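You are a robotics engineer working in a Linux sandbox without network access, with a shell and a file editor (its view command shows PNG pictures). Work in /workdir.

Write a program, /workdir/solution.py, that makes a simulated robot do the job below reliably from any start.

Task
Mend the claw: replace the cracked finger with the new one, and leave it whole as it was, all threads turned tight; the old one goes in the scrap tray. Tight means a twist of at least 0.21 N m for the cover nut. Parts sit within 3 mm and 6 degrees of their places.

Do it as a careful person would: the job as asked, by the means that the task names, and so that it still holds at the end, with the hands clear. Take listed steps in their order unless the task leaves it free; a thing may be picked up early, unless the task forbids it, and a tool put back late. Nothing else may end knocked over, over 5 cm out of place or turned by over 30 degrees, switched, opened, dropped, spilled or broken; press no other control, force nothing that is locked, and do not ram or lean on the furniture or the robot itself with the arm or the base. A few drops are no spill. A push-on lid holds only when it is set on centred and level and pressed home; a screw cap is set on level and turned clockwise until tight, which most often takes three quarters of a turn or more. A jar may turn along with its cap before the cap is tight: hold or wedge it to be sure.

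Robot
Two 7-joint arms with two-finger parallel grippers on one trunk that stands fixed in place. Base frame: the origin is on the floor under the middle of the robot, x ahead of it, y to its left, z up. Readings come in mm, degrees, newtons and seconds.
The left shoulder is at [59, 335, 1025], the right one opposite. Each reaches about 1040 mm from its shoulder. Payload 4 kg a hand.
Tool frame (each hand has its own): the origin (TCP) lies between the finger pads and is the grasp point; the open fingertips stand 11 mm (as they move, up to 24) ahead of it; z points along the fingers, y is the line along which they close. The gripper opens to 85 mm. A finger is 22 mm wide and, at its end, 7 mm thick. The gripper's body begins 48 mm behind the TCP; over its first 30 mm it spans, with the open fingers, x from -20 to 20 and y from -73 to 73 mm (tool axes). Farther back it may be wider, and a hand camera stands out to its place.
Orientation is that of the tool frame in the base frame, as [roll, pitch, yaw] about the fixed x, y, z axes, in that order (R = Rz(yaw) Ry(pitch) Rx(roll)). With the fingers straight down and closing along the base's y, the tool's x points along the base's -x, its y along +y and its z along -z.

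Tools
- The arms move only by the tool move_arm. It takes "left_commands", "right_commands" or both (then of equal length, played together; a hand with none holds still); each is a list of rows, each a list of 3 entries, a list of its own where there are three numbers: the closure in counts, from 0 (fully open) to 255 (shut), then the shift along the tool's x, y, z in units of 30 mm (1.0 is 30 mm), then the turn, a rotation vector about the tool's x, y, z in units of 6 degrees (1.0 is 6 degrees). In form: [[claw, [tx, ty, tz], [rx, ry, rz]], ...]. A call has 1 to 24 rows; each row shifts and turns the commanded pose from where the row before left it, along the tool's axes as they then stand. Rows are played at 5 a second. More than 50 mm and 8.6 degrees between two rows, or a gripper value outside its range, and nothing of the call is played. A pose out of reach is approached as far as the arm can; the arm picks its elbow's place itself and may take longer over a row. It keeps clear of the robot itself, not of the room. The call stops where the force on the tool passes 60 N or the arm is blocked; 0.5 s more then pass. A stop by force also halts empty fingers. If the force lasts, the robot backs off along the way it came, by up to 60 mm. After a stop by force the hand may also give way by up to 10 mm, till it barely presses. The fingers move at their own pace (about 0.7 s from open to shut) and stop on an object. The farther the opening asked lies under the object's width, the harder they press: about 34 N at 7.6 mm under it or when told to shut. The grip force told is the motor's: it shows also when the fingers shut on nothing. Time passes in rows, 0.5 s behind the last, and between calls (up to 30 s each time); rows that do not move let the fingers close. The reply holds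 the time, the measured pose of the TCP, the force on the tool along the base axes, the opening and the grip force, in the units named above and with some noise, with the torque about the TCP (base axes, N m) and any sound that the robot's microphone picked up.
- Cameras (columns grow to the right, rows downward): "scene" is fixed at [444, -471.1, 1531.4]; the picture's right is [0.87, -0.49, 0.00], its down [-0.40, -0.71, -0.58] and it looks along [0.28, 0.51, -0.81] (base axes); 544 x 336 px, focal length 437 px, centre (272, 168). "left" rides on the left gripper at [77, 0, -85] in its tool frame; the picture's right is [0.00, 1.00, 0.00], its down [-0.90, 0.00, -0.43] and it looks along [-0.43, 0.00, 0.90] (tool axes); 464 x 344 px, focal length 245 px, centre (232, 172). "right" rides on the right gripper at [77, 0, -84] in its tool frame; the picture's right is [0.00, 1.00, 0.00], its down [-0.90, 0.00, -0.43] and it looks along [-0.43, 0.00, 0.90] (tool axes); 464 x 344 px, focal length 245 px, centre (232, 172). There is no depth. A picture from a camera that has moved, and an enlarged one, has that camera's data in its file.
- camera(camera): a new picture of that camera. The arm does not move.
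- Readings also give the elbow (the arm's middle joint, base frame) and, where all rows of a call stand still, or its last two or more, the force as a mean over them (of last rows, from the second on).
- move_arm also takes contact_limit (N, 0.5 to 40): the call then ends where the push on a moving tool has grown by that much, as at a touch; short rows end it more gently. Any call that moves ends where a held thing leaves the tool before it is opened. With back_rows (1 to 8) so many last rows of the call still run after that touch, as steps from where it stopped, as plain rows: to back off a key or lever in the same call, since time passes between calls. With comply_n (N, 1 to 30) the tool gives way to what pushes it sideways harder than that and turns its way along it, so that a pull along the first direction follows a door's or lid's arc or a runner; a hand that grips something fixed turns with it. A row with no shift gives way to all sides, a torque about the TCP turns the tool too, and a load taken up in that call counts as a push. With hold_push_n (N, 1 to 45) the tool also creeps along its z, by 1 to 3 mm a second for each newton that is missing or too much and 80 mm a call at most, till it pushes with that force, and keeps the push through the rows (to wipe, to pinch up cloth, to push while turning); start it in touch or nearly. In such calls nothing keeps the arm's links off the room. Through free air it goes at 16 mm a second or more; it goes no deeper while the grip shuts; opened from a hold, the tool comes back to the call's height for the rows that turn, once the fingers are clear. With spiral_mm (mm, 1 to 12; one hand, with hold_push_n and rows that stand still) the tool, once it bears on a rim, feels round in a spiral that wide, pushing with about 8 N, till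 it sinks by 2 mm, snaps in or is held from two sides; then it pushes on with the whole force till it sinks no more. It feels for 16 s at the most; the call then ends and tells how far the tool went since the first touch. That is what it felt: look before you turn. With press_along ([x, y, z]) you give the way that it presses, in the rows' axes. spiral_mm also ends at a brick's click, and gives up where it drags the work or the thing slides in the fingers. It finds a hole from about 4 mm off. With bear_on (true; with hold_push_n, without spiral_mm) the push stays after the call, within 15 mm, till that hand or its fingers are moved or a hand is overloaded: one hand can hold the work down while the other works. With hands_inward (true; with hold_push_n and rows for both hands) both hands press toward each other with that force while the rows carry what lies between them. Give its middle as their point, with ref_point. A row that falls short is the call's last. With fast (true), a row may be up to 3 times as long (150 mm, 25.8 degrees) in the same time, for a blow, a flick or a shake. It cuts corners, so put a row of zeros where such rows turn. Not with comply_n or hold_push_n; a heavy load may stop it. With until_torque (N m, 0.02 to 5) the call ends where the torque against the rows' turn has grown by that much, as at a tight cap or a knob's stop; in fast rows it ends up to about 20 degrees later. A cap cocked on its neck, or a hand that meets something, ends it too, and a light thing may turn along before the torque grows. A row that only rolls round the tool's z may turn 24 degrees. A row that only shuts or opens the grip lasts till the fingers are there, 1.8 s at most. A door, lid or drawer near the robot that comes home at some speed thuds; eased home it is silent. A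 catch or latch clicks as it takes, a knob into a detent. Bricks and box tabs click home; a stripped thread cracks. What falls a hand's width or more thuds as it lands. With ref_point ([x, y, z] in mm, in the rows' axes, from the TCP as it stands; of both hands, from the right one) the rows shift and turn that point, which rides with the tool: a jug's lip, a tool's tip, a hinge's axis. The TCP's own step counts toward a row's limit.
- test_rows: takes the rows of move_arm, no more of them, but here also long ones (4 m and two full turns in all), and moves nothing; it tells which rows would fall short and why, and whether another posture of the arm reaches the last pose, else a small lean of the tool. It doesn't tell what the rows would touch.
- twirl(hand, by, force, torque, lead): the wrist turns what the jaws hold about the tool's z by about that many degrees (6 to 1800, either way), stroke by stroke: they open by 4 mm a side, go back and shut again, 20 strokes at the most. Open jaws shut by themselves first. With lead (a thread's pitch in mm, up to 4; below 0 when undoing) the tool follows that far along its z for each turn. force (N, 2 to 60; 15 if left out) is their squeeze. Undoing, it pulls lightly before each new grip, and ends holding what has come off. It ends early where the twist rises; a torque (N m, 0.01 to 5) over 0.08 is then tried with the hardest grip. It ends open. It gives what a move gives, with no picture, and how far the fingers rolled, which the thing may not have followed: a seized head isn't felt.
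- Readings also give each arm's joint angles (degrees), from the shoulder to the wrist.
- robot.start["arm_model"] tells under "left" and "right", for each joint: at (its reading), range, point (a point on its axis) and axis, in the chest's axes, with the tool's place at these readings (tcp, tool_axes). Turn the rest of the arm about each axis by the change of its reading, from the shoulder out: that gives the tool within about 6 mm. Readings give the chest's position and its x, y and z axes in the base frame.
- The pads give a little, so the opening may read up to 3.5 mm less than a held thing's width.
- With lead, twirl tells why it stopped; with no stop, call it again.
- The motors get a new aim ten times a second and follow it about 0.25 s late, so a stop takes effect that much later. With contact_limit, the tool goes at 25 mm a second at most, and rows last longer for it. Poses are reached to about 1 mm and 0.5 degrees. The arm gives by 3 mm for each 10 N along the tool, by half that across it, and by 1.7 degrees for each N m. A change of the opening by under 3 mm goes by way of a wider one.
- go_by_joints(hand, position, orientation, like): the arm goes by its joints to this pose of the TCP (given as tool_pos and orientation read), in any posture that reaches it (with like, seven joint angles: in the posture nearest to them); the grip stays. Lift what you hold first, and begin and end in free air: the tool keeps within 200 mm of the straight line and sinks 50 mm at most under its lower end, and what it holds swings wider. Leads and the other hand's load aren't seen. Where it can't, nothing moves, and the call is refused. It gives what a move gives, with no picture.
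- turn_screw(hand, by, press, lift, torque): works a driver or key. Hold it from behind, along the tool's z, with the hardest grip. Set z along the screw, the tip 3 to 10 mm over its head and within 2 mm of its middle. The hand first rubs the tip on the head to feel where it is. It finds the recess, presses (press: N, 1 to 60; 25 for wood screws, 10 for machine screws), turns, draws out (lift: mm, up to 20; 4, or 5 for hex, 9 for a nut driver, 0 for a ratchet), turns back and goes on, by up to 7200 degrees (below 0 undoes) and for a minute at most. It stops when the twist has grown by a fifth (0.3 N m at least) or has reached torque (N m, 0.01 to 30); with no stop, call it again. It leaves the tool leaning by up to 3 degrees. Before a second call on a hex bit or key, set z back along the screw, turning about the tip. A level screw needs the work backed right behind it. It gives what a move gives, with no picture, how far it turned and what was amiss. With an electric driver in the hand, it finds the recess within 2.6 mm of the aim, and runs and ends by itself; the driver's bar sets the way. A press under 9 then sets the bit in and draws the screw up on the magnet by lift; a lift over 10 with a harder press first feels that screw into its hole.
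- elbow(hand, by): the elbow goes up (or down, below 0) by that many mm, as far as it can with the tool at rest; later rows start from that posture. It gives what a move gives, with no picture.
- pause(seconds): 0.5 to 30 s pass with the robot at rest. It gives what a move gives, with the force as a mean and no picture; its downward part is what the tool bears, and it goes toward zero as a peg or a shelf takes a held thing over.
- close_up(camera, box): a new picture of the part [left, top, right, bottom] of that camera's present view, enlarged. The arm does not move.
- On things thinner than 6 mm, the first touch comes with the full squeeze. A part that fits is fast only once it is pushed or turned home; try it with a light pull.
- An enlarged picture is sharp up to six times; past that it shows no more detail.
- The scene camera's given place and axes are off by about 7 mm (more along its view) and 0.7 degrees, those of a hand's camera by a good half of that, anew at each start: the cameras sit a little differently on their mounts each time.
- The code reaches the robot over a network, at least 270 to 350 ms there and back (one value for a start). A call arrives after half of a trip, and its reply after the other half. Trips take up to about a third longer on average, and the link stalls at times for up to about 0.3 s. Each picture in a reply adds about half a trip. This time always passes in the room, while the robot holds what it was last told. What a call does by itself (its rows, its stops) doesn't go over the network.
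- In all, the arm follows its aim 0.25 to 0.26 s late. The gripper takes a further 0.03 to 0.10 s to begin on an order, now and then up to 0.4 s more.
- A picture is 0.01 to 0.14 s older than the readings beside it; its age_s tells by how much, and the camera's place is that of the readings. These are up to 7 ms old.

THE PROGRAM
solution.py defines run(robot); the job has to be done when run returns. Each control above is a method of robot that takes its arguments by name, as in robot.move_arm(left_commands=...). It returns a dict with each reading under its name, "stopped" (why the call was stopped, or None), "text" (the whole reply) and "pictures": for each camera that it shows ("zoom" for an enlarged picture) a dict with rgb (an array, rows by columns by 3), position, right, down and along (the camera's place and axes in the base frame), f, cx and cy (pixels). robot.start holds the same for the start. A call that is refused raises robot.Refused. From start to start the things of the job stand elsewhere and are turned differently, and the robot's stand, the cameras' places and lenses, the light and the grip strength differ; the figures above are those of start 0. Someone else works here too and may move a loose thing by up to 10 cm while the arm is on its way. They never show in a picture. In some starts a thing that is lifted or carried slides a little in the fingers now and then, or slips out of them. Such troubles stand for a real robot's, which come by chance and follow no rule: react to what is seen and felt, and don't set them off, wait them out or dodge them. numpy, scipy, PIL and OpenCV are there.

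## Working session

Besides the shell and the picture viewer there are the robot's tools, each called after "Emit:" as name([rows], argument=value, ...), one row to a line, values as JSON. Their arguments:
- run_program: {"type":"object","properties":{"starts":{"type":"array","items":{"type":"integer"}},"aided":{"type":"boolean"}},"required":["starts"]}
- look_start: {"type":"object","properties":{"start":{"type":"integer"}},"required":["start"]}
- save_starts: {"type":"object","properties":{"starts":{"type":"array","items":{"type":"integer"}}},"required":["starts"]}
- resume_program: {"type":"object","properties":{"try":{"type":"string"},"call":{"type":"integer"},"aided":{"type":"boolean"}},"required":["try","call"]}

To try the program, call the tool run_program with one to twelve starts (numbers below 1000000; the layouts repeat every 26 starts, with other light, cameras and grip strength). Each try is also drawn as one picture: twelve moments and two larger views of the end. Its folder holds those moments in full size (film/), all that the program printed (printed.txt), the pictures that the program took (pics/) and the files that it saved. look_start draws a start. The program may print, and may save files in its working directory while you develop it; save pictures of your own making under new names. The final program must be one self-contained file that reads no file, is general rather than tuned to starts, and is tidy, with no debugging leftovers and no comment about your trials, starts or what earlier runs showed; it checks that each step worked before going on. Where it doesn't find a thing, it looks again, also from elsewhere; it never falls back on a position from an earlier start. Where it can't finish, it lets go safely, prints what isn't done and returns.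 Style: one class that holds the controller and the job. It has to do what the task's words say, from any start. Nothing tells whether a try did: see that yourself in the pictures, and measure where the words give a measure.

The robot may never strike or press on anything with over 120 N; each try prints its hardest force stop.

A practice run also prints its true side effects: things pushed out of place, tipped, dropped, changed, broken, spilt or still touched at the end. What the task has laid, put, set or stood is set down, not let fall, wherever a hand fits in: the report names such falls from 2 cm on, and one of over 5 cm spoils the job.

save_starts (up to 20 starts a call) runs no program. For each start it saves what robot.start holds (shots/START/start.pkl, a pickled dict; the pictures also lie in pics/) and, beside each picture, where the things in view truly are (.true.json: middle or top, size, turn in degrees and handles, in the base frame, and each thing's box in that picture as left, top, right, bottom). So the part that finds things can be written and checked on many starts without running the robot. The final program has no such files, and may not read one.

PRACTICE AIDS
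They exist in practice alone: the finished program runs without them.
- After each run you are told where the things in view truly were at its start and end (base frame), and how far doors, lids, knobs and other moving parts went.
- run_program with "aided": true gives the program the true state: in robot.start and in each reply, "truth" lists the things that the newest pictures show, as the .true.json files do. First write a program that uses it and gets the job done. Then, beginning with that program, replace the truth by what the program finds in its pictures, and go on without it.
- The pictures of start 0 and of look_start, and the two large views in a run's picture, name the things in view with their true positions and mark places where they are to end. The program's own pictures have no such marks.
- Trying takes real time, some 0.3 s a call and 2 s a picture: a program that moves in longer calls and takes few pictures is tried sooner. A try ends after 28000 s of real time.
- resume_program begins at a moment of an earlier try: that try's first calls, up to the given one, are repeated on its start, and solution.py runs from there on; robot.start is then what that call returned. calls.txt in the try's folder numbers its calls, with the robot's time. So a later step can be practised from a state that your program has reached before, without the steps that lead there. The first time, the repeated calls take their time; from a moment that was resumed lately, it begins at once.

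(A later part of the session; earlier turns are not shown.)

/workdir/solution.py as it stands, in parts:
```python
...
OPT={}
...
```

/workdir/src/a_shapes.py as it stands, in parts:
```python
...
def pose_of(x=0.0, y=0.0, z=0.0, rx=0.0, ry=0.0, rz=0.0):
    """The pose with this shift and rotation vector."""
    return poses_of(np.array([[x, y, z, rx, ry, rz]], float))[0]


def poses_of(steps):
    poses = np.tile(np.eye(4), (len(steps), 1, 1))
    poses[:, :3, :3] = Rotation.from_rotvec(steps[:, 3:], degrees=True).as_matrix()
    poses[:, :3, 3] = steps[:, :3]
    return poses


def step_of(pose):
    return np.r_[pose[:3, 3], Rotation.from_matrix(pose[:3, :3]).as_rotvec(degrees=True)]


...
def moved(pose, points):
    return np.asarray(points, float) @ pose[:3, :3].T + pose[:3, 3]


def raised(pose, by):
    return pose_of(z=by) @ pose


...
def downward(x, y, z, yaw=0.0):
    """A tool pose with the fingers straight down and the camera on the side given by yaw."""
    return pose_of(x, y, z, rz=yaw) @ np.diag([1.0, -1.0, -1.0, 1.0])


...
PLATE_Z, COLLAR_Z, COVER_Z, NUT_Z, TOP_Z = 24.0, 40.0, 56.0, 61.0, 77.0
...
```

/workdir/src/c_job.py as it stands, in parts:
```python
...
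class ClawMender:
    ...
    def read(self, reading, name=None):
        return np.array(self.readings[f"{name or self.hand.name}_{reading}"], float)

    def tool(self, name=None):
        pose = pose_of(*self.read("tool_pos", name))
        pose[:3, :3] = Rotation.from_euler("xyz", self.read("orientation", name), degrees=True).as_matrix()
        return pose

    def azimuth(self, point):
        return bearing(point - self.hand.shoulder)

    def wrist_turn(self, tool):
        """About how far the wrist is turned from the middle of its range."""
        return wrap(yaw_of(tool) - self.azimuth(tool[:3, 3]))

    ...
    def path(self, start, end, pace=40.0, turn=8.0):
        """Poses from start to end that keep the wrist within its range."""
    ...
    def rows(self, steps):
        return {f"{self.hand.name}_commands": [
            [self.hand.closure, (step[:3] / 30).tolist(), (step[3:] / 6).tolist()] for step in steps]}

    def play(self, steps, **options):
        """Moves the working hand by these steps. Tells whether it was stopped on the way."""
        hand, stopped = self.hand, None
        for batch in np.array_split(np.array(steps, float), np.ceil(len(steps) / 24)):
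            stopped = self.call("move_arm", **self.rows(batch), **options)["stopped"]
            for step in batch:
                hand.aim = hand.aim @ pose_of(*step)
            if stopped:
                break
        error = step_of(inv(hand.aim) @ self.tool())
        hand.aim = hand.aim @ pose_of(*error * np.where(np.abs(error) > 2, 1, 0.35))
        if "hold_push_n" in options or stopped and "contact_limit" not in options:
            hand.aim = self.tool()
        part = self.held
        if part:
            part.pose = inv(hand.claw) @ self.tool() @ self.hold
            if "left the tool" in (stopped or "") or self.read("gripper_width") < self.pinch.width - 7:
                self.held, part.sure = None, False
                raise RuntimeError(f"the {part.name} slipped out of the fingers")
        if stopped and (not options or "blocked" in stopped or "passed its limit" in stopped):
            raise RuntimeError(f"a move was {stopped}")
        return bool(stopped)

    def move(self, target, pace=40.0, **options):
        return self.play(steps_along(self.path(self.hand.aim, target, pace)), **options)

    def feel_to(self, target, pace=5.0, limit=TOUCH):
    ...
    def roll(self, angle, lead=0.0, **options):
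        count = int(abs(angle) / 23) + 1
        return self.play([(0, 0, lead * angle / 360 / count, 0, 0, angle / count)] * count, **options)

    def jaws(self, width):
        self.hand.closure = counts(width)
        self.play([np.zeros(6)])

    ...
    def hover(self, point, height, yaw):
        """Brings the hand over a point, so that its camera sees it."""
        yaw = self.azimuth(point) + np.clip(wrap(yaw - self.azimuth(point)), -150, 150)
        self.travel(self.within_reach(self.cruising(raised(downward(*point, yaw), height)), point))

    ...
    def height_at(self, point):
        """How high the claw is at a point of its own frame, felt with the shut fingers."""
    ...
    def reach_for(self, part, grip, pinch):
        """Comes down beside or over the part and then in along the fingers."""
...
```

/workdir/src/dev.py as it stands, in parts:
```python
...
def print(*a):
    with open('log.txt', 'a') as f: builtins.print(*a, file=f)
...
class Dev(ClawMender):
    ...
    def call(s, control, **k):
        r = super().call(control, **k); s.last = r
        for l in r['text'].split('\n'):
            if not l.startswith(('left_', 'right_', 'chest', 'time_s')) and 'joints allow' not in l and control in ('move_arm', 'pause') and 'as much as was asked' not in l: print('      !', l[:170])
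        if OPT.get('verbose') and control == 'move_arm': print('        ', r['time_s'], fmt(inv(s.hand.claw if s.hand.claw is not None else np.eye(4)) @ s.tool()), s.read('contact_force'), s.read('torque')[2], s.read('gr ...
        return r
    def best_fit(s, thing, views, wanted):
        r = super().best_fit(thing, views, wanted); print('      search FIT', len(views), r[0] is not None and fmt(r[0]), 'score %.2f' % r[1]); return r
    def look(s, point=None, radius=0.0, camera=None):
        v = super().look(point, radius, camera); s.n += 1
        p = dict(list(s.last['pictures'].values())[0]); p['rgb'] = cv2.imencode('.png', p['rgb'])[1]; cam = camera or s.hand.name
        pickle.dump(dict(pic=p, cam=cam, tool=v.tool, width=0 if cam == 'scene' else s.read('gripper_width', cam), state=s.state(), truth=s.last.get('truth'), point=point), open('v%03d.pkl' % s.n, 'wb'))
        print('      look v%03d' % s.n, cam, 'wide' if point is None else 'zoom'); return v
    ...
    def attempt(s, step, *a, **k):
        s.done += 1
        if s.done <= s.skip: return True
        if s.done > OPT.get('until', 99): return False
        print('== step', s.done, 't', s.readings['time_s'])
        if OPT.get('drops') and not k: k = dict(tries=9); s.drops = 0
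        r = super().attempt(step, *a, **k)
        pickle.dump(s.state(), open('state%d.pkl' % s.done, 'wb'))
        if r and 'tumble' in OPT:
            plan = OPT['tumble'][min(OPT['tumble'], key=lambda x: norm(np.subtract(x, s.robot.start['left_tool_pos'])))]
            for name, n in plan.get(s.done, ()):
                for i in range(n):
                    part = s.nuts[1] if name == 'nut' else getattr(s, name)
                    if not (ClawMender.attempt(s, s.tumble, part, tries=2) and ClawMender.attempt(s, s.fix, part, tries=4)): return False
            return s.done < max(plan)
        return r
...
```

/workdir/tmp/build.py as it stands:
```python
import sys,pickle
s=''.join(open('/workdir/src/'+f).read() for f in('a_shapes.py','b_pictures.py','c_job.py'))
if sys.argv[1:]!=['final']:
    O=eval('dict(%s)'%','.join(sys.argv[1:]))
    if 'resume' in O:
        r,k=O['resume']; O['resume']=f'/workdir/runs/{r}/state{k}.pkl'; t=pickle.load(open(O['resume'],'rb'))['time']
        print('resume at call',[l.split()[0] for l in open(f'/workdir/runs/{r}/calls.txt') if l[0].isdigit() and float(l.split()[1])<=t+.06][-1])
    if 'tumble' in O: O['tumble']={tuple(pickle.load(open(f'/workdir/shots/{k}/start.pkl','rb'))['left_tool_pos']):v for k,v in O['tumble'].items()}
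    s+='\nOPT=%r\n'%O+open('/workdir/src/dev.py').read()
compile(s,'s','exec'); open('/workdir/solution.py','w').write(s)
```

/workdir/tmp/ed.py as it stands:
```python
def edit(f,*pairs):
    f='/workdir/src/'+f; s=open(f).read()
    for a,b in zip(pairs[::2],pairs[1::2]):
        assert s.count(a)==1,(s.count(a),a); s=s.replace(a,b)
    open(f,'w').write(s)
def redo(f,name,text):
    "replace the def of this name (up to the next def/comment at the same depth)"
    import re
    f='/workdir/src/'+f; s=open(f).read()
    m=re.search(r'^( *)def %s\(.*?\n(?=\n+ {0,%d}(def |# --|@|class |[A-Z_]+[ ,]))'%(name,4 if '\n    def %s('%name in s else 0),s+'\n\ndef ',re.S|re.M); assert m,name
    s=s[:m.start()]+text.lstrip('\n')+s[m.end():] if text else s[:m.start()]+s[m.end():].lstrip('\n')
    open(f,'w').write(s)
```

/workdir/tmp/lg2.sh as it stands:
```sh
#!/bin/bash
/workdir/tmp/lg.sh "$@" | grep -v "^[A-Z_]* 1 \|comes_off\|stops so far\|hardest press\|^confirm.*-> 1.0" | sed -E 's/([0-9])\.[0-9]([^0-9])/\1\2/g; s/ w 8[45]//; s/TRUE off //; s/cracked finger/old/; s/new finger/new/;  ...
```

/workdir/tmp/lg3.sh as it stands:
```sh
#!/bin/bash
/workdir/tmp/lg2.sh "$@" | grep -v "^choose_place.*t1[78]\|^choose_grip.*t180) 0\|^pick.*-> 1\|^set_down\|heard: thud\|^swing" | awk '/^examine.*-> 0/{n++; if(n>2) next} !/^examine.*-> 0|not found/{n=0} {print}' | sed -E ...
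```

View /workdir/runs/017_start5/film.png

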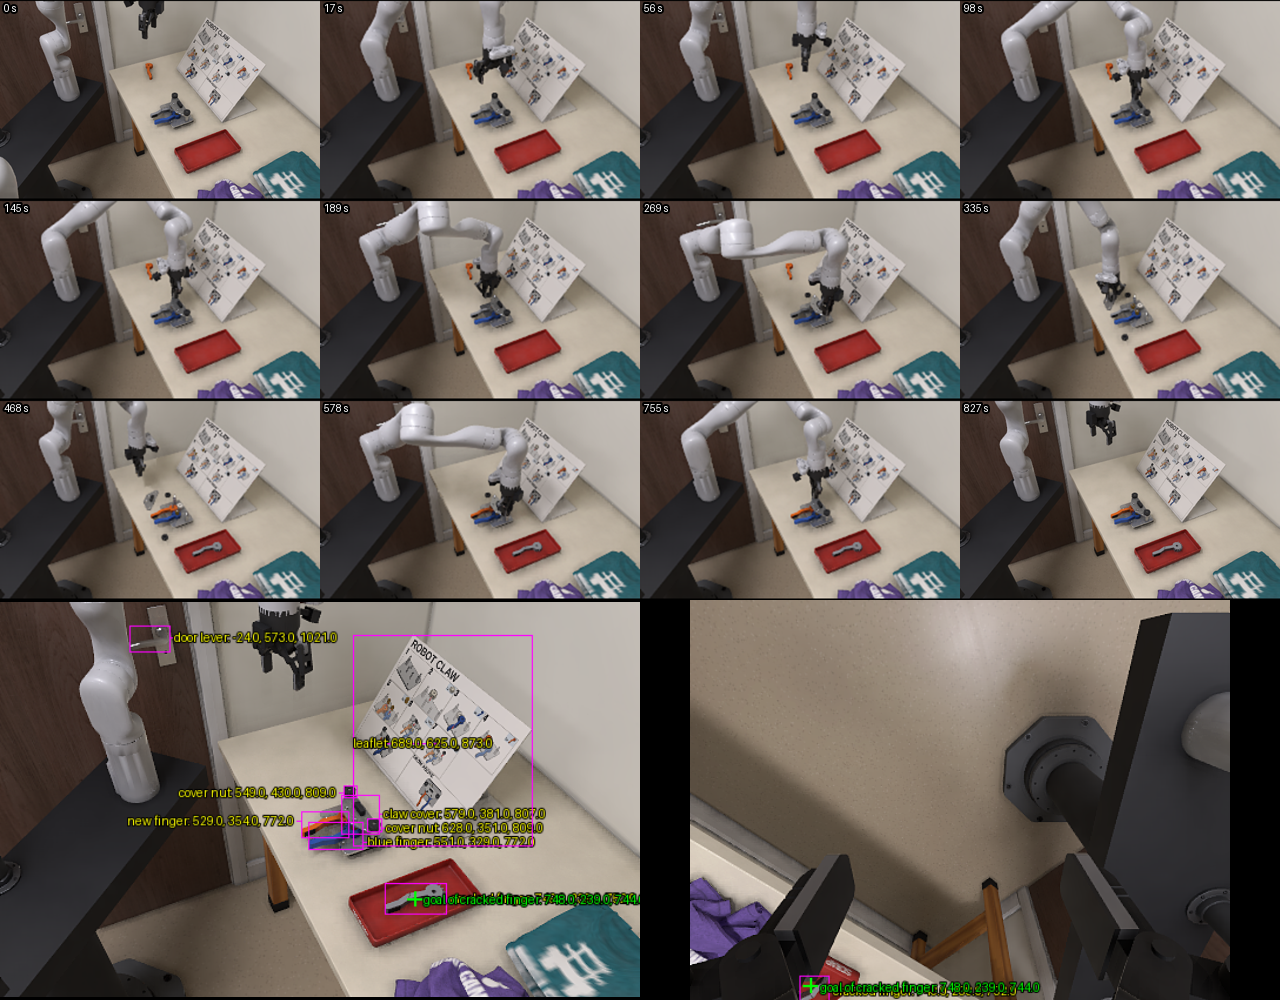

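```bash
cd /workdir && for s in 14 17; do echo "#### $s"; tmp/lg3.sh 017_start$s | grep -v "^== step\|^height\|torque grew"; done; ls runs/017_start2 | grep -v pkl; awk '$2>430 && $2<445' runs/017_start2/calls.txt | cut -c1-250;  awk '$2>425 && $2<440' runs/017_start5/calls.txt | cut -c1-250; grep -B4 -A1 "in the way" runs/017_start{2,5}/log.txt | cut -c1-260
```

```text
#### 14
find_claw r (594 478 730 y45)
measure_claw l t35 (604 477 739 y45) [ -1 -2 -10 0 -0 0 ]
ex l tray 1 (35 -147 0 y18) [-0 -0 -0] y 18 t 0 S 0.68 v012
ex l new 1 (101 131 0 y-65) [0 0 0] y -65 t 0 S 0.57 v015
slide_on l new t416 (0 19 24 y0 t0) w 14 F [0 0 0] [-0 0 0] y 0 t 0
slide_on l collar t448 (0 20 39 y-90 t0) w 17 F [-1 0 1 ] [ 0 -0 0] y -90 t 0
slide_on l cover t477 (-0 -0 56 y-0 t0) w 12 F [1 0 0] [-0 0 0] y 0 t 0
slide_on l nut t507 (26 -56 68 y-49 t0) w 27 F [ 0 -0 0] [-0 0 0] y 53 t 0
twist l 0.33
twist l 0.3
twist l 0.53
screw_down l nut t648 (26 -56 61 y-2 t0) w 37 [0 0 0] y 10 t 0
slide_on l nut t677 (26 55 68 y-43) w 28 F [1 0 0] [0 0 0] y 50 t 0
twist l 0.31
twist l 0.43
screw_down l nut t808 (26 56 60 y-12) w 37 [ 0 -0 0] y 10 t 0
The claw is mended.
#### 17
find_claw r (564 447 760 y45)
measure_claw l t36 (569 443 739 y45) [-0 2 8 -0 0 -0]
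ex l tray 1 (31 -220 0 y0) [-0 -1 -0] y 0 t 0 S 0.62 v012
ex l new 1 (-104 161 0 y170) [ 0 -0 0] y 170 t 0 S 0.54 v015
pick l new 0 (-104 160 46 y170 t0) w 14 [ 0 -0 0] y 171 t 0
slide_on l new t439 (0 19 24 y-0 t0) w 14 F [ 0 -0 1 ] [-1 0 0] y 0 t 0
slide_on l collar t468 (0 20 39 y-33) w 18 F [ 0 -0 0] [-0 -0 0] y -33 t 0
slide_on l cover t499 (-0 -0 58 y-0 t0) w 12 F [ 0 -0 -0] [-0 -0 1 ] y 0 t 0
slide_on l nut t529 (25 -56 68 y-49 t0) w 27 F [-0 -0 0] [0 0 0] y 51 t 0
twist l 0.35
screw_down l nut t645 (25 -56 61 y53 t0) w 37 [0 0 0] y 18 t 0
slide_on l nut t674 (26 55 68 y-73 t0) w 26 F [ 1 -0 0] [ 0 -0 1 ] y 23 t 0
twist l 0.36
screw_down l nut t797 (25 55 61 y55 t0) w 37 [1 0 0] y -14 t 0
The claw is mended.
calls.txt
film
film.png
log.txt
pics
printed.txt
solution.py
162 431.5 s move_arm
163 431.9 s close_up
164 434.0 s move_arm
165 437.6 s move_arm
166 439.1 s move_arm
167 441.6 s move_arm
168 442.0 s camera
182 426.9 s move_arm
183 427.2 s close_up
184 429.4 s move_arm
185 433.6 s move_arm
186 435.2 s move_arm
187 438.2 s move_arm
188 438.5 s camera
runs/017_start2/log.txt-      look v027 right zoom
runs/017_start2/log.txt-      search OLD_FINGER 1 (0.1 19.8 24.0 y-0.4 t0.0) score 0.53 0.4s
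runs/017_start2/log.txt-   confirm r cracked finger t432 -> 1.0 (0.1 19.8 24.0 y-0.4 t0.0) w 84.5 TRUE off [-1.1  1.1  0.2] y 0 t 0
runs/017_start2/log.txt-   choose_grip r cracked finger t432 -> (-49.9 27.1 51.5 y2.6 t180.0) cpu 0.0 0
runs/017_start2/log.txt:Setback: something is in the way of the cracked finger.
runs/017_start2/log.txt-      look v028 right wide
--
runs/017_start5/log.txt-      look v031 left zoom
runs/017_start5/log.txt-      search COLLAR 1 (-71.4 231.3 0.0 y4.1 t0.0) score 0.84 0.3s
runs/017_start5/log.txt-   confirm l collar t427 -> 1.0 (-71.4 231.3 0.0 y4.1 t0.0) w 84.7 TRUE off [-0.2  0.9  0.4] y 4 t 0
runs/017_start5/log.txt-   choose_grip l collar t427 -> (-71.4 231.3 28.5 y-15.0 t180.0) cpu 0.1 0
runs/017_start5/log.txt:Setback: something is in the way of the collar.
runs/017_start5/log.txt-      look v032 left wide
```

```bash
cd /workdir && python - <<'E'
import sys; sys.path.insert(0,'/workdir/tmp')
from ed import *
edit('src/dev.py', """        r = super().call(control, **k); s.last = r
""", """        r = super().call(control, **k); s.last = r
        if control == 'move_arm' and not r['stopped'] and 'hold_push_n' not in k:
            aim = s.hand.aim; rows = k[s.hand.name + '_commands']
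            for row in rows: aim = aim @ pose_of(*np.multiply(row[1], 30), *np.multiply(row[2], 6))
            e = step_of(inv(aim) @ s.tool())
            if np.abs(e).max() > OPT.get('err', 2):
                print('      ERR', r['time_s'], e, 'rows', len(rows), 'tot', step_of(inv(s.hand.aim) @ aim), [x for x in k if 'comm' not in x])
                if 'err' in OPT and np.abs(e).max() > 1.5: r = super().call('pause', seconds=1); print('         after pause', step_of(inv(aim) @ s.tool()))
""")
edit('src/dev.py', """        if r and 'tumble' in OPT:""", """        if r and 'script' in OPT: exec(open(OPT['script']).read(), globals(), dict(s=s)); return False
        if r and 'tumble' in OPT:""")
E
cat > tmp/s1.py <<'E'
for i in range(7):
    p = moved(s.hand.claw, (s.rng.uniform(-100, 30), s.rng.uniform(120, 230), 45)); yaw = s.azimuth(p) + s.rng.uniform(-120, 120)
    print('--- hover'); s.hover(p, 75, yaw); s.look(p, 30)
    g = downward(*p, yaw); g = raised(g, 20)
    try: s.reach_for(s.collar, g, s.collar.pinches[0])
    except RuntimeError as e: print(e)
    print('miss', (s.tool() - g)[:3, 3])
E
python tmp/build.py err=0 "script='/workdir/tmp/s1.py'" until=1
```

```text
Traceback (most recent call last):
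  File "<stdin>", line 3, in <module>
  File "/workdir/tmp/ed.py", line 2, in edit
    f='/workdir/src/'+f; s=open(f).read()
                           ~~~~^^^
FileNotFoundError: [Errno 2] No such file or directory: '/workdir/src/src/dev.py'
```

Emit:
run_program(starts=[5], aided=true)

```text
start 5: the program ran to its end; ended at 70 s after 37 calls; force stops 0; side effects: none; picture: runs/018_start5/film.png
truly, at the start (base frame, mm): blue finger middle [551.0, 329.0, 772.0], turned -45.0 degrees; new finger middle [351.0, 629.0, 748.0], turned 28.0 degrees; claw cover middle [579.0, 381.0, 807.0], turned -45.0 degrees; cover nut middle [549.0, 430.0, 809.0], turned -45.0 degrees; cover nut middle [628.0, 351.0, 809.0], turned -45.0 degrees; cracked finger middle [528.0, 355.0, 772.0], turned -45.0 degrees; scrap top [748.0, 239.0, 744.0], turned -45.0 degrees; leaflet middle [689.0, 625.0, 873.0], turned -44.0 degrees
truly, at the end (base frame, mm): pinion middle [581.0, 411.0, 772.0], turned -30.0 degrees; blue finger middle [551.0, 329.0, 772.0], turned -45.0 degrees; new finger middle [351.0, 629.0, 748.0], turned 28.0 degrees; claw cover middle [579.0, 381.0, 807.0], turned -45.0 degrees; cover nut middle [549.0, 430.0, 809.0], turned -45.0 degrees; cover nut middle [628.0, 351.0, 809.0], turned -45.0 degrees; cracked finger middle [528.0, 355.0, 772.0], turned -45.0 degrees; scrap top [748.0, 239.0, 744.0], turned -45.0 degrees; leaflet middle [689.0, 625.0, 873.0], turned -44.0 degrees; door lever middle [-24.0, 573.0, 1021.0], turned to -0.0 degrees (shut 0.0, open 40.0)
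truly, parts that move: door lever turns from 0 (shut) to 40 (open) degrees: -0 at the start, -0 to -0 on the way, -0 at the end
```

```bash
cd /workdir && grep -v "look\|search" runs/018_start5/log.txt | sed 's/  */ /g' | cut -c1-140
```

```text
== step 1 t 0.0
 find_claw r t6 -> (572.0 364.0 735.7 y45.0 t0.0) cpu 0.7
 height_at l t24 -> 76.21
 measure_claw l t33 (570.1 371.2 739.9 y45.3 t0.0) [ 0.5 -0.5 0.7 0.1 -0.1 -0.5]
 examine l tray t44 -> 1.0 (31.6 -220.5 0.0 y-0.2 t0.0) w 84.7 TRUE off [-1. 0.4 -0.4] y 0 t 0
 examine l new finger t69 -> 1.0 (37.9 376.9 0.0 y73.2 t0.0) w 84.7 TRUE off [-0.3 0.9 0.1] y 73 t 0
Not done: take the first nut off; take the second nut off; take the cover off; take the collar off; put the cracked finger in the tray; fit 
```

```bash
cd /workdir; python - <<'E'
import sys; sys.path.insert(0,'/workdir/tmp')
from ed import *
edit('dev.py', """        r = super().call(control, **k); s.last = r
""", """        r = super().call(control, **k); s.last = r
        if control == 'move_arm' and not r['stopped'] and 'hold_push_n' not in k:
            aim = s.hand.aim; rows = k[s.hand.name + '_commands']
            for row in rows: aim = aim @ pose_of(*np.multiply(row[1], 30), *np.multiply(row[2], 6))
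            e = step_of(inv(aim) @ s.tool())
            if np.abs(e).max() > OPT.get('err', 2):
                print('      ERR', r['time_s'], e, 'rows', len(rows), 'tot', step_of(inv(s.hand.aim) @ aim), [x for x in k if 'comm' not in x])
                if 'err' in OPT and np.abs(e).max() > 1.5: r = super().call('pause', seconds=1); print('         after pause', step_of(inv(aim) @ s.tool()))
""")
edit('dev.py', """        if r and 'tumble' in OPT:""", """        if r and 'script' in OPT: exec(open(OPT['script']).read(), dict(globals(), s=s)); return False
        if r and 'tumble' in OPT:""")
E
python tmp/build.py err=0 "script='/workdir/tmp/s1.py'" until=1 && echo ok
```

```text
ok
```

Emit:
run_program(starts=[5], aided=true)

```text
start 5: the program ran to its end; ended at 164 s after 83 calls; force stops 0; side effects: none; picture: runs/019_start5/film.png
truly, at the start (base frame, mm): blue finger middle [551.0, 329.0, 772.0], turned -45.0 degrees; new finger middle [351.0, 629.0, 748.0], turned 28.0 degrees; claw cover middle [579.0, 381.0, 807.0], turned -45.0 degrees; cover nut middle [549.0, 430.0, 809.0], turned -45.0 degrees; cover nut middle [628.0, 351.0, 809.0], turned -45.0 degrees; cracked finger middle [528.0, 355.0, 772.0], turned -45.0 degrees; scrap top [748.0, 239.0, 744.0], turned -45.0 degrees; leaflet middle [689.0, 625.0, 873.0], turned -44.0 degrees
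truly, at the end (base frame, mm): pinion middle [581.0, 411.0, 772.0], turned -30.0 degrees; blue finger middle [551.0, 329.0, 772.0], turned -45.0 degrees; new finger middle [351.0, 629.0, 748.0], turned 28.0 degrees; claw cover middle [579.0, 381.0, 807.0], turned -45.0 degrees; cover nut middle [549.0, 430.0, 809.0], turned -45.0 degrees; cover nut middle [628.0, 351.0, 809.0], turned -45.0 degrees; cracked finger middle [528.0, 355.0, 772.0], turned -45.0 degrees; scrap top [748.0, 239.0, 744.0], turned -45.0 degrees; leaflet middle [689.0, 625.0, 873.0], turned -44.0 degrees
truly, parts that move: door lever turns from 0 (shut) to 40 (open) degrees: -0 at the start, -0 to -0 on the way, -0 at the end
```

```bash
cd /workdir && grep -v "look\|search" runs/019_start5/log.txt | sed 's/  */ /g' | cut -c1-140
```

```text
== step 1 t 0.0
 ERR 1.8 [0.1 0.9 0.7 0.2 0.2 0.1] rows 4 tot [ 0. 0. 0. 0. -0. 72.5] []
 ERR 3.2 [-1.4 0.1 0.4 -0. -0.2 -0.2] rows 2 tot [ -1.3 -32. 32.2 -0.1 -0.1 0. ] []
 ERR 5.0 [ 0.3 0.3 -0.2 0.1 0.1 -0.3] rows 4 tot [ 0. 0. 0. 0. 0. -79.5] []
 ERR 6.5 [-0.7 -0.6 -0.3 0.2 -0.1 0.1] rows 3 tot [ 15.3 84.4 -71.5 -0. -0. -10.3] []
 find_claw r t6 -> (572.0 364.0 735.7 y45.0 t0.0) cpu 1.0
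 ERR 9.3 [-0. -0. 0.1 -0.1 -0.2 0.2] rows 1 tot [ 0.2 0.2 0.1 -0.1 0. -0. ] []
 ERR 12.1 [ 2.3 -0.4 1.1 0.1 0. 0. ] rows 6 tot [-147.9 127.2 79.2 -0. 0.1 -27.4] []
 after pause [ 2.1 -0.6 1.2 0.1 0.1 0.1]
 ERR 21.0 [ 1.6 -0.4 -0.1 -0. -0.1 -0.2] rows 23 tot [ -2.1 0.2 -0.4 -0.1 0.1 180. ] []
 after pause [ 1.6 -0.4 -0.1 -0. -0.1 -0.2]
 ERR 27.0 [ 1.4 -0. 2.3 -0.3 -0. 0. ] rows 4 tot [-62.4 -50. 118.7 -0. 0. -9.2] []
 after pause [ 1.5 0.3 2. -0.2 -0.1 0. ]
 ERR 31.8 [ 1.6 0.6 -0.1 -0. -0.1 0. ] rows 1 tot [ -0. 0. -11. 0. -0. -0.] []
 after pause [ 1.7 0.5 0. -0.1 -0.1 0. ]
 height_at l t34 -> 76.01
 ERR 35.0 [-0.4 -0.5 0.3 0.3 0.2 -0.2] rows 3 tot [ 68. 47.5 -27.7 0.1 0. 9.3] []
 ERR 38.7 [-0.2 -0.2 -1. -0.1 0. -0.2] rows 12 tot [-20. 35.1 -0.2 -0. -0.1 -89.9] []
 ERR 42.4 [-1.2 0.3 0.8 0.2 -0.1 0.1] rows 12 tot [ 35.1 -19.8 0.3 0. 0. -89.9] []
 measure_claw l t42 (570.4 371.2 739.8 y45.0 t0.0) [ 0.9 -1.1 0.6 -0. -0.2 -0.2]
 ERR 45.8 [-0.6 0.4 0. -0.2 0.1 0.2] rows 6 tot [-19.5 9.7 -90.3 -0.1 0.1 40.9] []
 ERR 50.0 [-0.7 1.9 1. 0. 0.3 0.2] rows 7 tot [-145.5 162.9 -12.2 -2. 0.4 52.2] []
 after pause [-0.4 1.6 0.7 -0.1 0.3 0.1]
 ERR 56.0 [ 0.7 0.8 -0.5 -0. 0. 0.1] rows 13 tot [ 0.1 -0.6 -0.3 -0.1 -0.1 100. ] []
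 examine l tray t56 -> 1.0 (32.3 -219.8 0.0 y-0.1 t0.0) w 84.6 TRUE off [-0.6 0.4 -0.3] y 0 t 0
 ERR 61.7 [ 0.5 -1. -0.1 0.1 0.1 -0.1] rows 6 tot [-205.3 76.3 5.8 -1.8 -0.9 27.7] []
 ERR 68.9 [ 0.4 1. -0.3 -0.2 0.2 -0.1] rows 13 tot [ -75.7 65.6 -0.1 0. -0. -100.9] []
 ERR 72.3 [-1. -0.1 -0.5 -0. -0.1 -0. ] rows 13 tot [ -50.1 -86.7 -0. 0. 0. -100.9] []
 ERR 78.4 [ 0. 3.6 0.9 -0.2 0.1 0. ] rows 4 tot [139.9 -25.3 54.2 0. 0. 19.9] []
 after pause [-0. 4. 0.7 -0.1 0.3 -0.1]
 ERR 84.8 [-4. -0.2 -0.3 0.1 -0.1 0. ] rows 13 tot [ 0. -4. -0.2 -0.1 -0.1 100. ] []
 after pause [-4. -0.1 -0.2 0.1 -0.1 0. ]
 examine l new finger t87 -> 1.0 (36.1 377.3 0.0 y73.2 t0.0) w 84.6 TRUE off [-0.4 0.9 0.2] y 73 t 0
--- hover
 ERR 99.3 [ 0.1 0.5 -1.3 0.3 -0. -0.2] rows 13 tot [ 98.9 82.4 55.9 -0.1 -0. -100.4] []
 ERR 101.2 [ 0.2 -0.4 -0.6 -0.2 0.1 -0.1] rows 1 tot [-0. -0.1 9.2 -0.1 0. 0.1] []
 ERR 104.0 [-0.4 -1.8 0.8 -0.2 0.1 -0.1] rows 10 tot [-0.1 0.1 46.5 0.1 -0. 0. ] ['contact_limit']
 after pause [-0.4 -1.6 0.4 -0.2 0.1 -0.1]
miss [-1.5 -0.6 -0.4]
--- hover
 ERR 107.0 [ 0.1 -0.8 -2.1 0.2 -0.1 0.1] rows 2 tot [ 0. 0.1 -46.4 0. -0. 0. ] []
 after pause [ 0.2 -0.2 -1.7 0.3 -0.1 -0. ]
 ERR 110.4 [ 0. -0.7 0.4 -0.2 -0.2 0.2] rows 4 tot [-104.8 -68. -8.1 -0. 0. -17.8] []
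 ERR 112.4 [ 0.3 0.4 0.4 0.1 -0.2 0.1] rows 1 tot [ 0. 0.3 8.6 0.1 0.1 -0.1] []
 ERR 115.2 [ 0.2 0.1 -0.1 0.2 -0.2 0.1] rows 10 tot [-0. -0.1 46.2 -0. 0.1 -0. ] ['contact_limit']
miss [0. 0.2 0.1]
--- hover
 ERR 116.4 [-0.1 0.3 0.4 -0.1 -0.2 0. ] rows 2 tot [ -0.1 -0.1 -46.3 -0. -0. -0. ] []
 ERR 121.2 [-0.1 -0.2 0.6 0.1 -0.3 0.2] rows 20 tot [ 24.6 92.6 -9. 0.2 0.1 156.8] []
 ERR 123.2 [-1.1 0.3 0.7 -0.1 0.1 0. ] rows 1 tot [ 0.1 0.1 8.5 -0. 0.1 -0.1] []
 ERR 126.0 [ 0.1 0. 0.3 -0.2 0.1 0. ] rows 10 tot [ 0.3 -0.1 46.1 0. -0. -0. ] ['contact_limit']
miss [ 0. -0.1 -0.3]
--- hover
 ERR 127.2 [1. 0.5 0.2 0.1 0.1 0. ] rows 2 tot [ 0. 0.1 -46.4 -0. -0. 0. ] []
 ERR 129.0 [-0.6 -1.4 -0.2 0.2 0.2 -0.1] rows 5 tot [-64.4 62.8 -8.8 0.1 -0. -35.4] []
 ERR 131.0 [-1. -0.9 0.1 0.1 0. 0.1] rows 1 tot [ 0.2 0.5 8.8 -0.1 -0.1 0. ] []
 ERR 133.8 [0.5 0.9 1.2 0.1 0. 0.1] rows 10 tot [ 0.4 0.3 46.3 -0. -0. -0. ] ['contact_limit']
miss [ 0.4 -1. -1.2]
--- hover
 ERR 135.0 [ 0.2 0.7 -0.8 0.2 0.1 0.1] rows 2 tot [ 0. -0. -46.7 -0. 0. -0. ] []
 ERR 138.4 [-0.7 0.2 1.9 0. 0.1 -0.1] rows 13 tot [ 38.6 -52.3 -8.3 -0. -0.1 -98. ] []
 after pause [ 0.2 -0.1 1.9 0. 0. -0.2]
 ERR 142.2 [ 0.3 0.2 0.9 0. -0. -0.2] rows 1 tot [-0.1 0. 8. -0. 0. 0.1] []
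 ERR 145.0 [-0.7 -0.8 0.1 0.1 -0. -0.2] rows 10 tot [-0.1 -0.1 46. -0. 0. 0.1] ['contact_limit']
miss [-0.8 -0.7 -0.1]
--- hover
 ERR 146.2 [-0.9 0.7 0.8 -0.1 0.1 -0.1] rows 2 tot [ -0. -0. -46.3 -0. -0. -0. ] []
 ERR 147.8 [-1.1 1.4 0.4 0.3 0. 0.1] rows 4 tot [-120.3 1.5 -9.1 0. -0. 16.9] []
 ERR 149.3 [ 0.2 1. 0.1 0.2 -0. -0. ] rows 1 tot [ 0.4 -0.5 8.6 -0.1 -0. -0. ] []
 ERR 152.1 [-0.1 -0.1 0.4 0.2 0. 0.1] rows 10 tot [-0.1 -0.3 46.3 -0.1 0. 0. ] ['contact_limit']
miss [-0.1 -0.1 -0.4]
--- hover
 ERR 153.3 [ 1.4 -1.1 -2. -0.1 0.1 0.1] rows 2 tot [ 0. -0.1 -46.4 -0. 0. -0. ] []
 after pause [ 1.4 -1.1 -1.3 0. 0. 0.1]
 ERR 157.5 [ 0.2 0.2 0.1 -0. -0.2 -0. ] rows 7 tot [128.4 -30. -8.2 -0.1 0. 52.3] []
 ERR 159.4 [-0.1 0.3 0.4 0. 0.3 -0.1] rows 1 tot [-0.1 -0.1 8.7 0. 0.1 0. ] []
 ERR 162.2 [-1.6 -0. -0.2 -0. -0.2 -0.1] rows 10 tot [-0. -0.1 46.2 -0. -0.1 0. ] ['contact_limit']
 after pause [-1.4 -0.1 -0.7 -0. -0.2 -0.1]
miss [-1.3 -0.4 0.7]
Not done: find the claw, the tray and the new finger; take the first nut off; take the second nut off; take the cover off; take the collar o
```

```bash
cd /workdir && cat runs/0*/log.txt runs/0*/printed.txt | grep -i "commanded" | sed -E 's/[0-9.]+/N/g' | cut -c1-330 | sort | uniq -c | sort -rn | head -8; cat runs/01[4-7]*/log.txt | grep "^ *!" | sed -E 's/-?[0-9.]+/N/g; s/left|right/H/g' | cut -c1-200 | sort | uniq -c | sort -rn | head -30
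```

```text
     47 STOP stopped in row N (left hand): the force on the tool changed by as much as was asked; the commanded pose now lies on the row's line, as far along as the tool got
     18       ! stopped in row N (left hand): the torque grew by the amount asked; the commanded pose is now the measured one
     14 STOP stopped in row N (right hand): the force on the tool changed by as much as was asked; the commanded pose now lies on the row's line, as far along as the tool got
     12       ! stopped in row N (left hand): the arm was blocked (upper arm on something outside); the commanded pose is now the measured one
      8 ["left joints allow a turn about the tool's z of: [N, -N]", "stopped in row N (left hand): the force on the tool changed by as much as was asked; the commanded pose now lies on the row's line, as far along as the tool got"]
      7 Setback: a move was stopped in row N (left hand): the arm was blocked (upper arm on something outside); the commanded pose is now the measured oneN
      6       ! stopped in row N (right hand): the torque grew by the amount asked; the commanded pose is now the measured one
      6       ! stopped in row N (left hand): it sank and bears again, or is held from two sides; the commanded pose is now the measured one
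     62       ! hardest press of base, trunk or arm so far: N N
     53       ! stops so far: N
     24       ! the H upper arm leant on something, up to N N
     24       ! stopped in row N (H hand): the torque grew by the amount asked; the commanded pose is now the measured one
     15       ! stops so far: N, the hardest at N N
     12       ! stopped in row N (H hand): the arm was blocked (upper arm on something outside); the commanded pose is now the measured one
     10       ! the H tool went since the first touch: [N, N, N]
      7       ! stopped in row N (H hand): it sank and bears again, or is held from two sides; the commanded pose is now the measured one
      5       ! heard: thud
      4       ! H hand out of reach, approached as far as the arm can: row N (row N: joint N, N at its end (N is at the shoulder); short by N mm and N degrees)
      3       ! H hand out of reach, approached as far as the arm can: row N (row N: joint N at its end (N is at the shoulder); short by N mm and N degrees)
      2       ! stopped in row N (H hand): the held thing H the tool; the commanded pose is now the measured one
      2       ! stopped in row N (H hand): the arm was blocked; the commanded pose is now the measured one
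      1       ! stopped in row N (H hand): the force on the tool passed its limit at N N (the readings are from after the stop); the commanded pose is now the measured one
```

```bash
cd /workdir && cp -r src tmp/src_v3 && python - <<'E'
import sys; sys.path.insert(0,'/workdir/tmp')
from ed import *
redo('c_job.py','play','''    def play(self, steps, **options):
        """Moves the working hand by these steps. Tells whether it was stopped on the way."""
        hand, stopped = self.hand, None
        for batch in np.array_split(np.array(steps, float), np.ceil(len(steps) / 24)):
            reply = self.call("move_arm", **self.rows(batch), **options)
            stopped, way = reply["stopped"], [hand.aim]
            for step in batch:
                way += list(way[-1] @ poses_of(np.outer(np.arange(1, 11) / 10, step)))
            hand.aim, tool = way[-1], self.tool()
            if stopped:
                hand.aim = min(way, key=lambda pose: norm((pose - tool)[:3, 3]))
            reset = "hold_push_n" in options or "measured one" in reply["text"] or "out of reach" in reply["text"]
            if reset or norm(step_of(inv(hand.aim) @ tool)) > 8:
                hand.aim = tool
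            if stopped:
                break
        part = self.held
        if part:
            part.pose = inv(hand.claw) @ self.tool() @ self.hold
            if "left the tool" in (stopped or "") or self.read("gripper_width") < self.pinch.width - 7:
                self.held, part.sure = None, False
                raise RuntimeError(f"the {part.name} slipped out of the fingers")
        if stopped and (not options or "blocked" in stopped or "passed its limit" in stopped):
            raise RuntimeError(f"a move was {stopped}")
        return bool(stopped)
''')
edit('dev.py',"""if 'err' in OPT and np.abs(e).max() > 1.5:""","if False:")
E
cat > tmp/s1.py <<'E'
for i in range(14):
    p = moved(s.hand.claw, (s.rng.uniform(-100, 30), s.rng.uniform(120, 230), 45)); yaw = s.azimuth(p) + s.rng.uniform(-120, 120)
    s.hover(p, 75, yaw)
    g = downward(*p, yaw); g = raised(g, 20)
    try: s.reach_for(s.collar, g, s.collar.pinches[0])
    except RuntimeError as e: print(e)
    s.jaws(0); s.roll(s.wrist_turn(s.hand.aim)*1.5, 1.25); s.jaws(30)
    if i % 4 == 0: s.height_at((22,0,TOP_Z))
E
python tmp/build.py err=0 "script='/workdir/tmp/s1.py'" until=1 && echo ok
```

```text
ok
```

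Emit:
run_program(starts=[5,2], aided=true)

```text
start 5: the program ran to its end; ended at 278 s after 146 calls; force stops 0; side effects: none; picture: runs/020_start5/film.png
truly, at the start (base frame, mm): blue finger middle [551.0, 329.0, 772.0], turned -45.0 degrees; new finger middle [351.0, 629.0, 748.0], turned 28.0 degrees; claw cover middle [579.0, 381.0, 807.0], turned -45.0 degrees; cover nut middle [549.0, 430.0, 809.0], turned -45.0 degrees; cover nut middle [628.0, 351.0, 809.0], turned -45.0 degrees; cracked finger middle [528.0, 355.0, 772.0], turned -45.0 degrees; scrap top [748.0, 239.0, 744.0], turned -45.0 degrees; leaflet middle [689.0, 625.0, 873.0], turned -44.0 degrees
truly, at the end (base frame, mm): pinion middle [581.0, 411.0, 772.0], turned -30.0 degrees; blue finger middle [551.0, 329.0, 772.0], turned -45.0 degrees; new finger middle [351.0, 629.0, 748.0], turned 28.0 degrees; claw cover middle [579.0, 381.0, 807.0], turned -45.0 degrees; cover nut middle [549.0, 430.0, 809.0], turned -45.0 degrees; cover nut middle [628.0, 351.0, 809.0], turned -45.0 degrees; cracked finger middle [528.0, 355.0, 772.0], turned -45.0 degrees; scrap top [748.0, 239.0, 744.0], turned -45.0 degrees; leaflet middle [689.0, 625.0, 873.0], turned -44.0 degrees; scrap tray middle [748.0, 239.0, 752.0], turned -45.0 degrees
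truly, parts that move: door lever turns from 0 (shut) to 40 (open) degrees: -0 at the start, -0 to -0 on the way, -0 at the end

start 2: the program ran to its end; ended at 123 s after 58 calls; force stops 0; side effects: none; picture: runs/020_start2/film.png
truly, at the start (base frame, mm): blue finger middle [622.0, 42.0, 772.0], turned -90.0 degrees; new finger middle [576.0, -19.0, 748.0], turned 20.0 degrees; brass collar middle [666.0, 40.0, 788.0], turned -90.0 degrees; claw cover middle [679.0, 60.0, 807.0], turned -90.0 degrees; cover nut middle [692.0, 116.0, 809.0], turned -90.0 degrees; cover nut middle [692.0, 4.0, 809.0], turned -90.0 degrees; cracked finger middle [624.0, 77.0, 772.0], turned -90.0 degrees; scrap top [698.0, -160.0, 744.0], turned -90.0 degrees; door lever middle [389.0, 622.0, 1021.0], turned to -0.0 degrees (shut 0.0, open 40.0); scrap tray middle [698.0, -160.0, 752.0], turned -90.0 degrees
truly, at the end (base frame, mm): pinion middle [701.0, 80.0, 772.0], turned -75.0 degrees; blue finger middle [622.0, 42.0, 772.0], turned -90.0 degrees; new finger middle [576.0, -19.0, 748.0], turned 20.0 degrees; brass collar middle [666.0, 40.0, 788.0], turned -90.0 degrees; claw cover middle [679.0, 60.0, 807.0], turned -90.0 degrees; cover nut middle [692.0, 116.0, 809.0], turned -90.0 degrees; cover nut middle [692.0, 4.0, 809.0], turned -90.0 degrees; cracked finger middle [624.0, 77.0, 772.0], turned -90.0 degrees; scrap top [698.0, -160.0, 744.0], turned -90.0 degrees; scrap tray middle [698.0, -160.0, 752.0], turned -90.0 degrees; leaflet middle [956.0, 13.0, 873.0], turned -86.0 degrees; door lever middle [389.0, 622.0, 1021.0], turned to -0.0 degrees (shut 0.0, open 40.0)
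truly, parts that move: door lever turns from 0 (shut) to 40 (open) degrees: -0 at the start, -0 to -0 on the way, -0 at the end
```

```bash
cd /workdir && for s in 5 2; do grep "ERR\|height\|!" runs/020_start$s/log.txt | sed 's/  */ /g; s/\[ /[/g' | awk '/ERR/{printf "%s %s %s r%s | ", $3,$4,$5,$10; next}{printf "<%s> ", $1}' | tr -d '['; echo; echo; done
```

```text
0.2 0.9 0. r4 | -0.5 0.9 0.5 r2 | -0.1 0.2 -0.2 r4 | -0.8 0. 0.2 rrows | -0.8 -0.3 0.3 rrows | 1.5 -0.3 1.7 rrows | -0.5 -0.4 0.7 r23 | -0.6 -0.2 2.2 rrows | -0.2 0.6 -0.3 rrows | <height_at> -0.4 0.1 -0.4 rrows | 0.1 -0.4 -1.1 rrows | -0.1 -0.3 -0.1 r12 | 0.3 0.7 0.5 r6 | 0.4 2. 0.8 r7 | 0.5 0.2 -0.5 r13 | -0.1 0.2 -1.1 r6 | 0.7 0.8 -0.6 r13 | -0.3 -0.1 -0.6 rrows | -0. 3.6 0.4 r4 | 0.6 0.1 -0.6 r13 | 0. 1.4 -1.1 rrows | 0.2 0.8 -0.7 r1 | -0.1 -0.2 0.2 r10 | -0.2 -0.1 -0.1 r1 | 0.2 -0.7 -0.6 r5 | 0.7 -0.3 -0.3 rrows | -0.2 1.2 -0.6 r2 | 1.6 0.6 -0.1 r6 | 0.4 -0.9 0.5 r1 | <height_at> -0.2 -0.2 0.6 rrows | -0.5 0.1 0.2 r1 | 0.1 0.2 0.5 r10 | -0. -0. 0.5 r1 | 0.3 -0.3 0.9 r7 | 0.2 -0.2 0.8 r1 | -0.5 0.1 -1.1 r2 | -0.3 -1.6 0.5 r3 | -1.1 -1.4 0.1 r1 | -0.2 0.4 0.7 r10 | -0.3 0.2 0.5 r1 | -0.4 0.3 -0.1 r5 | -0.1 -0.1 -0.3 r1 | 0.3 -0.7 -1. r2 | 0.5 -0.8 -0.8 r8 | 0.9 -1.3 0. r1 | -0.8 0. -0.3 rrows | -0.8 0. -0.4 rrows | -0.4 0.1 -0.3 rrows | -0.5 0.5 -0.1 r1 | -0.3 1. 1. r2 | 1.6 1. -0.9 rrows | 1.3 0.1 0.4 r1 | 1.2 1.4 0. r10 | 1.2 1.5 0. r1 | 1.3 -0.4 -0.3 r4 | 0.8 0.3 -0.5 r1 | 0.5 0.4 -0.1 r2 | -0.3 -1.5 1.8 rrows | -0.2 -1. 0.9 rrows | <height_at> -0.3 0.3 1.4 r13 | -0.1 0.6 1.9 r1 | 1.3 -0.1 0.5 r10 | 1.2 -0.3 0.7 r1 | 0.8 0.6 1.1 r5 | -0.1 -0.5 -0.1 r1 | 0. -0.7 0.4 r2 | -0.5 -0.4 0.9 r6 | -0.1 0.5 0.8 r1 | 0.6 0. 1. r10 | 0.9 0.2 -0.2 r1 | 0.3 -0.3 0.4 r1 | 0.5 -0.2 0.3 rrows | -0.4 1.2 1.1 rrows |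 2.5 0. 0.2 r3 | 1.2 0.2 0.1 r1 | 0. 0.2 0.9 r10 | -0. 0.2 1. r1 | 0.5 0.3 1.1 r2 | 0.1 0.9 1. r1 | -0.2 0.4 0.2 r2 | 1. 0.5 0.1 rrows | 0.7 0.2 0.7 r1 | 0. 0.5 1.3 r10 | 0. 0.4 1.1 r1 | 0. -0.2 0.5 rrows | 0. 0.1 1.4 rrows | -0.7 0.9 1.8 rrows | -0.9 -0.3 0.5 r5 | 0.9 -0.1 0.1 r1 | <height_at> -0.6 -0.3 0.9 r11 | -0.2 -0.4 1.8 rrows | -0.4 -0.4 0.8 rrows | -0.6 -0.2 0.8 rrows | 0.4 -0.1 0.7 r6 | 0.3 -0.1 0.7 r1 | 0.9 -0. -0.1 r2 | 0.3 -1.3 -0.3 rrows | 0.3 -0.4 0.7 r1 | 0.2 -0.8 1.3 r10 | -0.1 -0.4 0.9 r1 | -0.1 -0.4 1.1 r6 | -0.2 -0.3 1.2 r1 | -0.6 0.7 1.7 r2 | -0.6 0.2 0.7 r13 | -0.4 0.2 1. r1 | 0.1 -0.3 1.4 rrows | 0.2 -0.3 1.1 rrows | 0.2 -0.3 1.9 r3 | 0. -0.5 1.9 r1 | -1.2 -1.3 0.6 r2 | -0.9 -0.3 0.1 r6 | -0.5 -0.1 1. r1 | 0.4 0.1 1.2 r10 | 0.3 0.2 0.9 r1 | 0.8 -0.4 1.1 rrows | 0.9 -0.5 1.1 r1 | 0.3 -0.3 0.8 r2 | -0.3 0.5 0.9 rrows | -0.3 -0.3 2.1 rrows | <height_at> 0.2 0.6 1.8 r4 | 1.3 0.9 2.6 r1 | -0.4 -0.4 1.7 r10 | -0.5 -0.5 1.7 r1 | 0.3 -0.1 0.7 rrows | 0.1 -0.2 0.9 r1 | 

0.2 0.4 0.2 rrows | -1.8 -0.2 0.2 r2 | 1.1 0.2 -0.4 r4 | 2. 0.5 0. r3 | 1.9 0.8 0.1 r1 | 1.9 -2.2 -0.7 r24 | -0.6 0.1 -0.9 r23 | 1.1 1.7 1.8 r4 | -0.2 1. -0. r1 | <height_at> -2.7 -0.3 -1.4 r3 | 0. -0.2 0.4 rrows | 1.6 -0.9 -1.2 rrows | -0.1 -0.6 -2. r10 | 1.2 0.8 -0. r9 | -2.5 -0.2 1.1 rrows | -0.5 -0.3 0.6 r4 | -2.3 0.8 0. r1 | <height_at> -4.1 0.4 1. r2 | -2. -3.9 -1.1 r12 | 3.8 0.1 -2.2 r12 | 3.3 -0.9 -1.4 rrows | 0.4 -2.5 -1.6 r8 | -2.7 -3.4 -1.2 r13 | 1.4 -0.2 -0.2 r6 | 0.6 -2.3 -0.3 r6 | 2.7 0.3 -1.7 rrows | 2.2 0.6 1. r11 | 2.8 0.2 0.6 r5 | <!> -0.2 0. -0.4 r1 | 1.4 0.4 -1.6 r7 | 1.4 0.5 -1.5 r1 | 0.5 0. -2. r1 | -2.2 1.5 -2.6 r7 | <!> -3. 1.7 -17.3 r9 | <!> <File> 
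```

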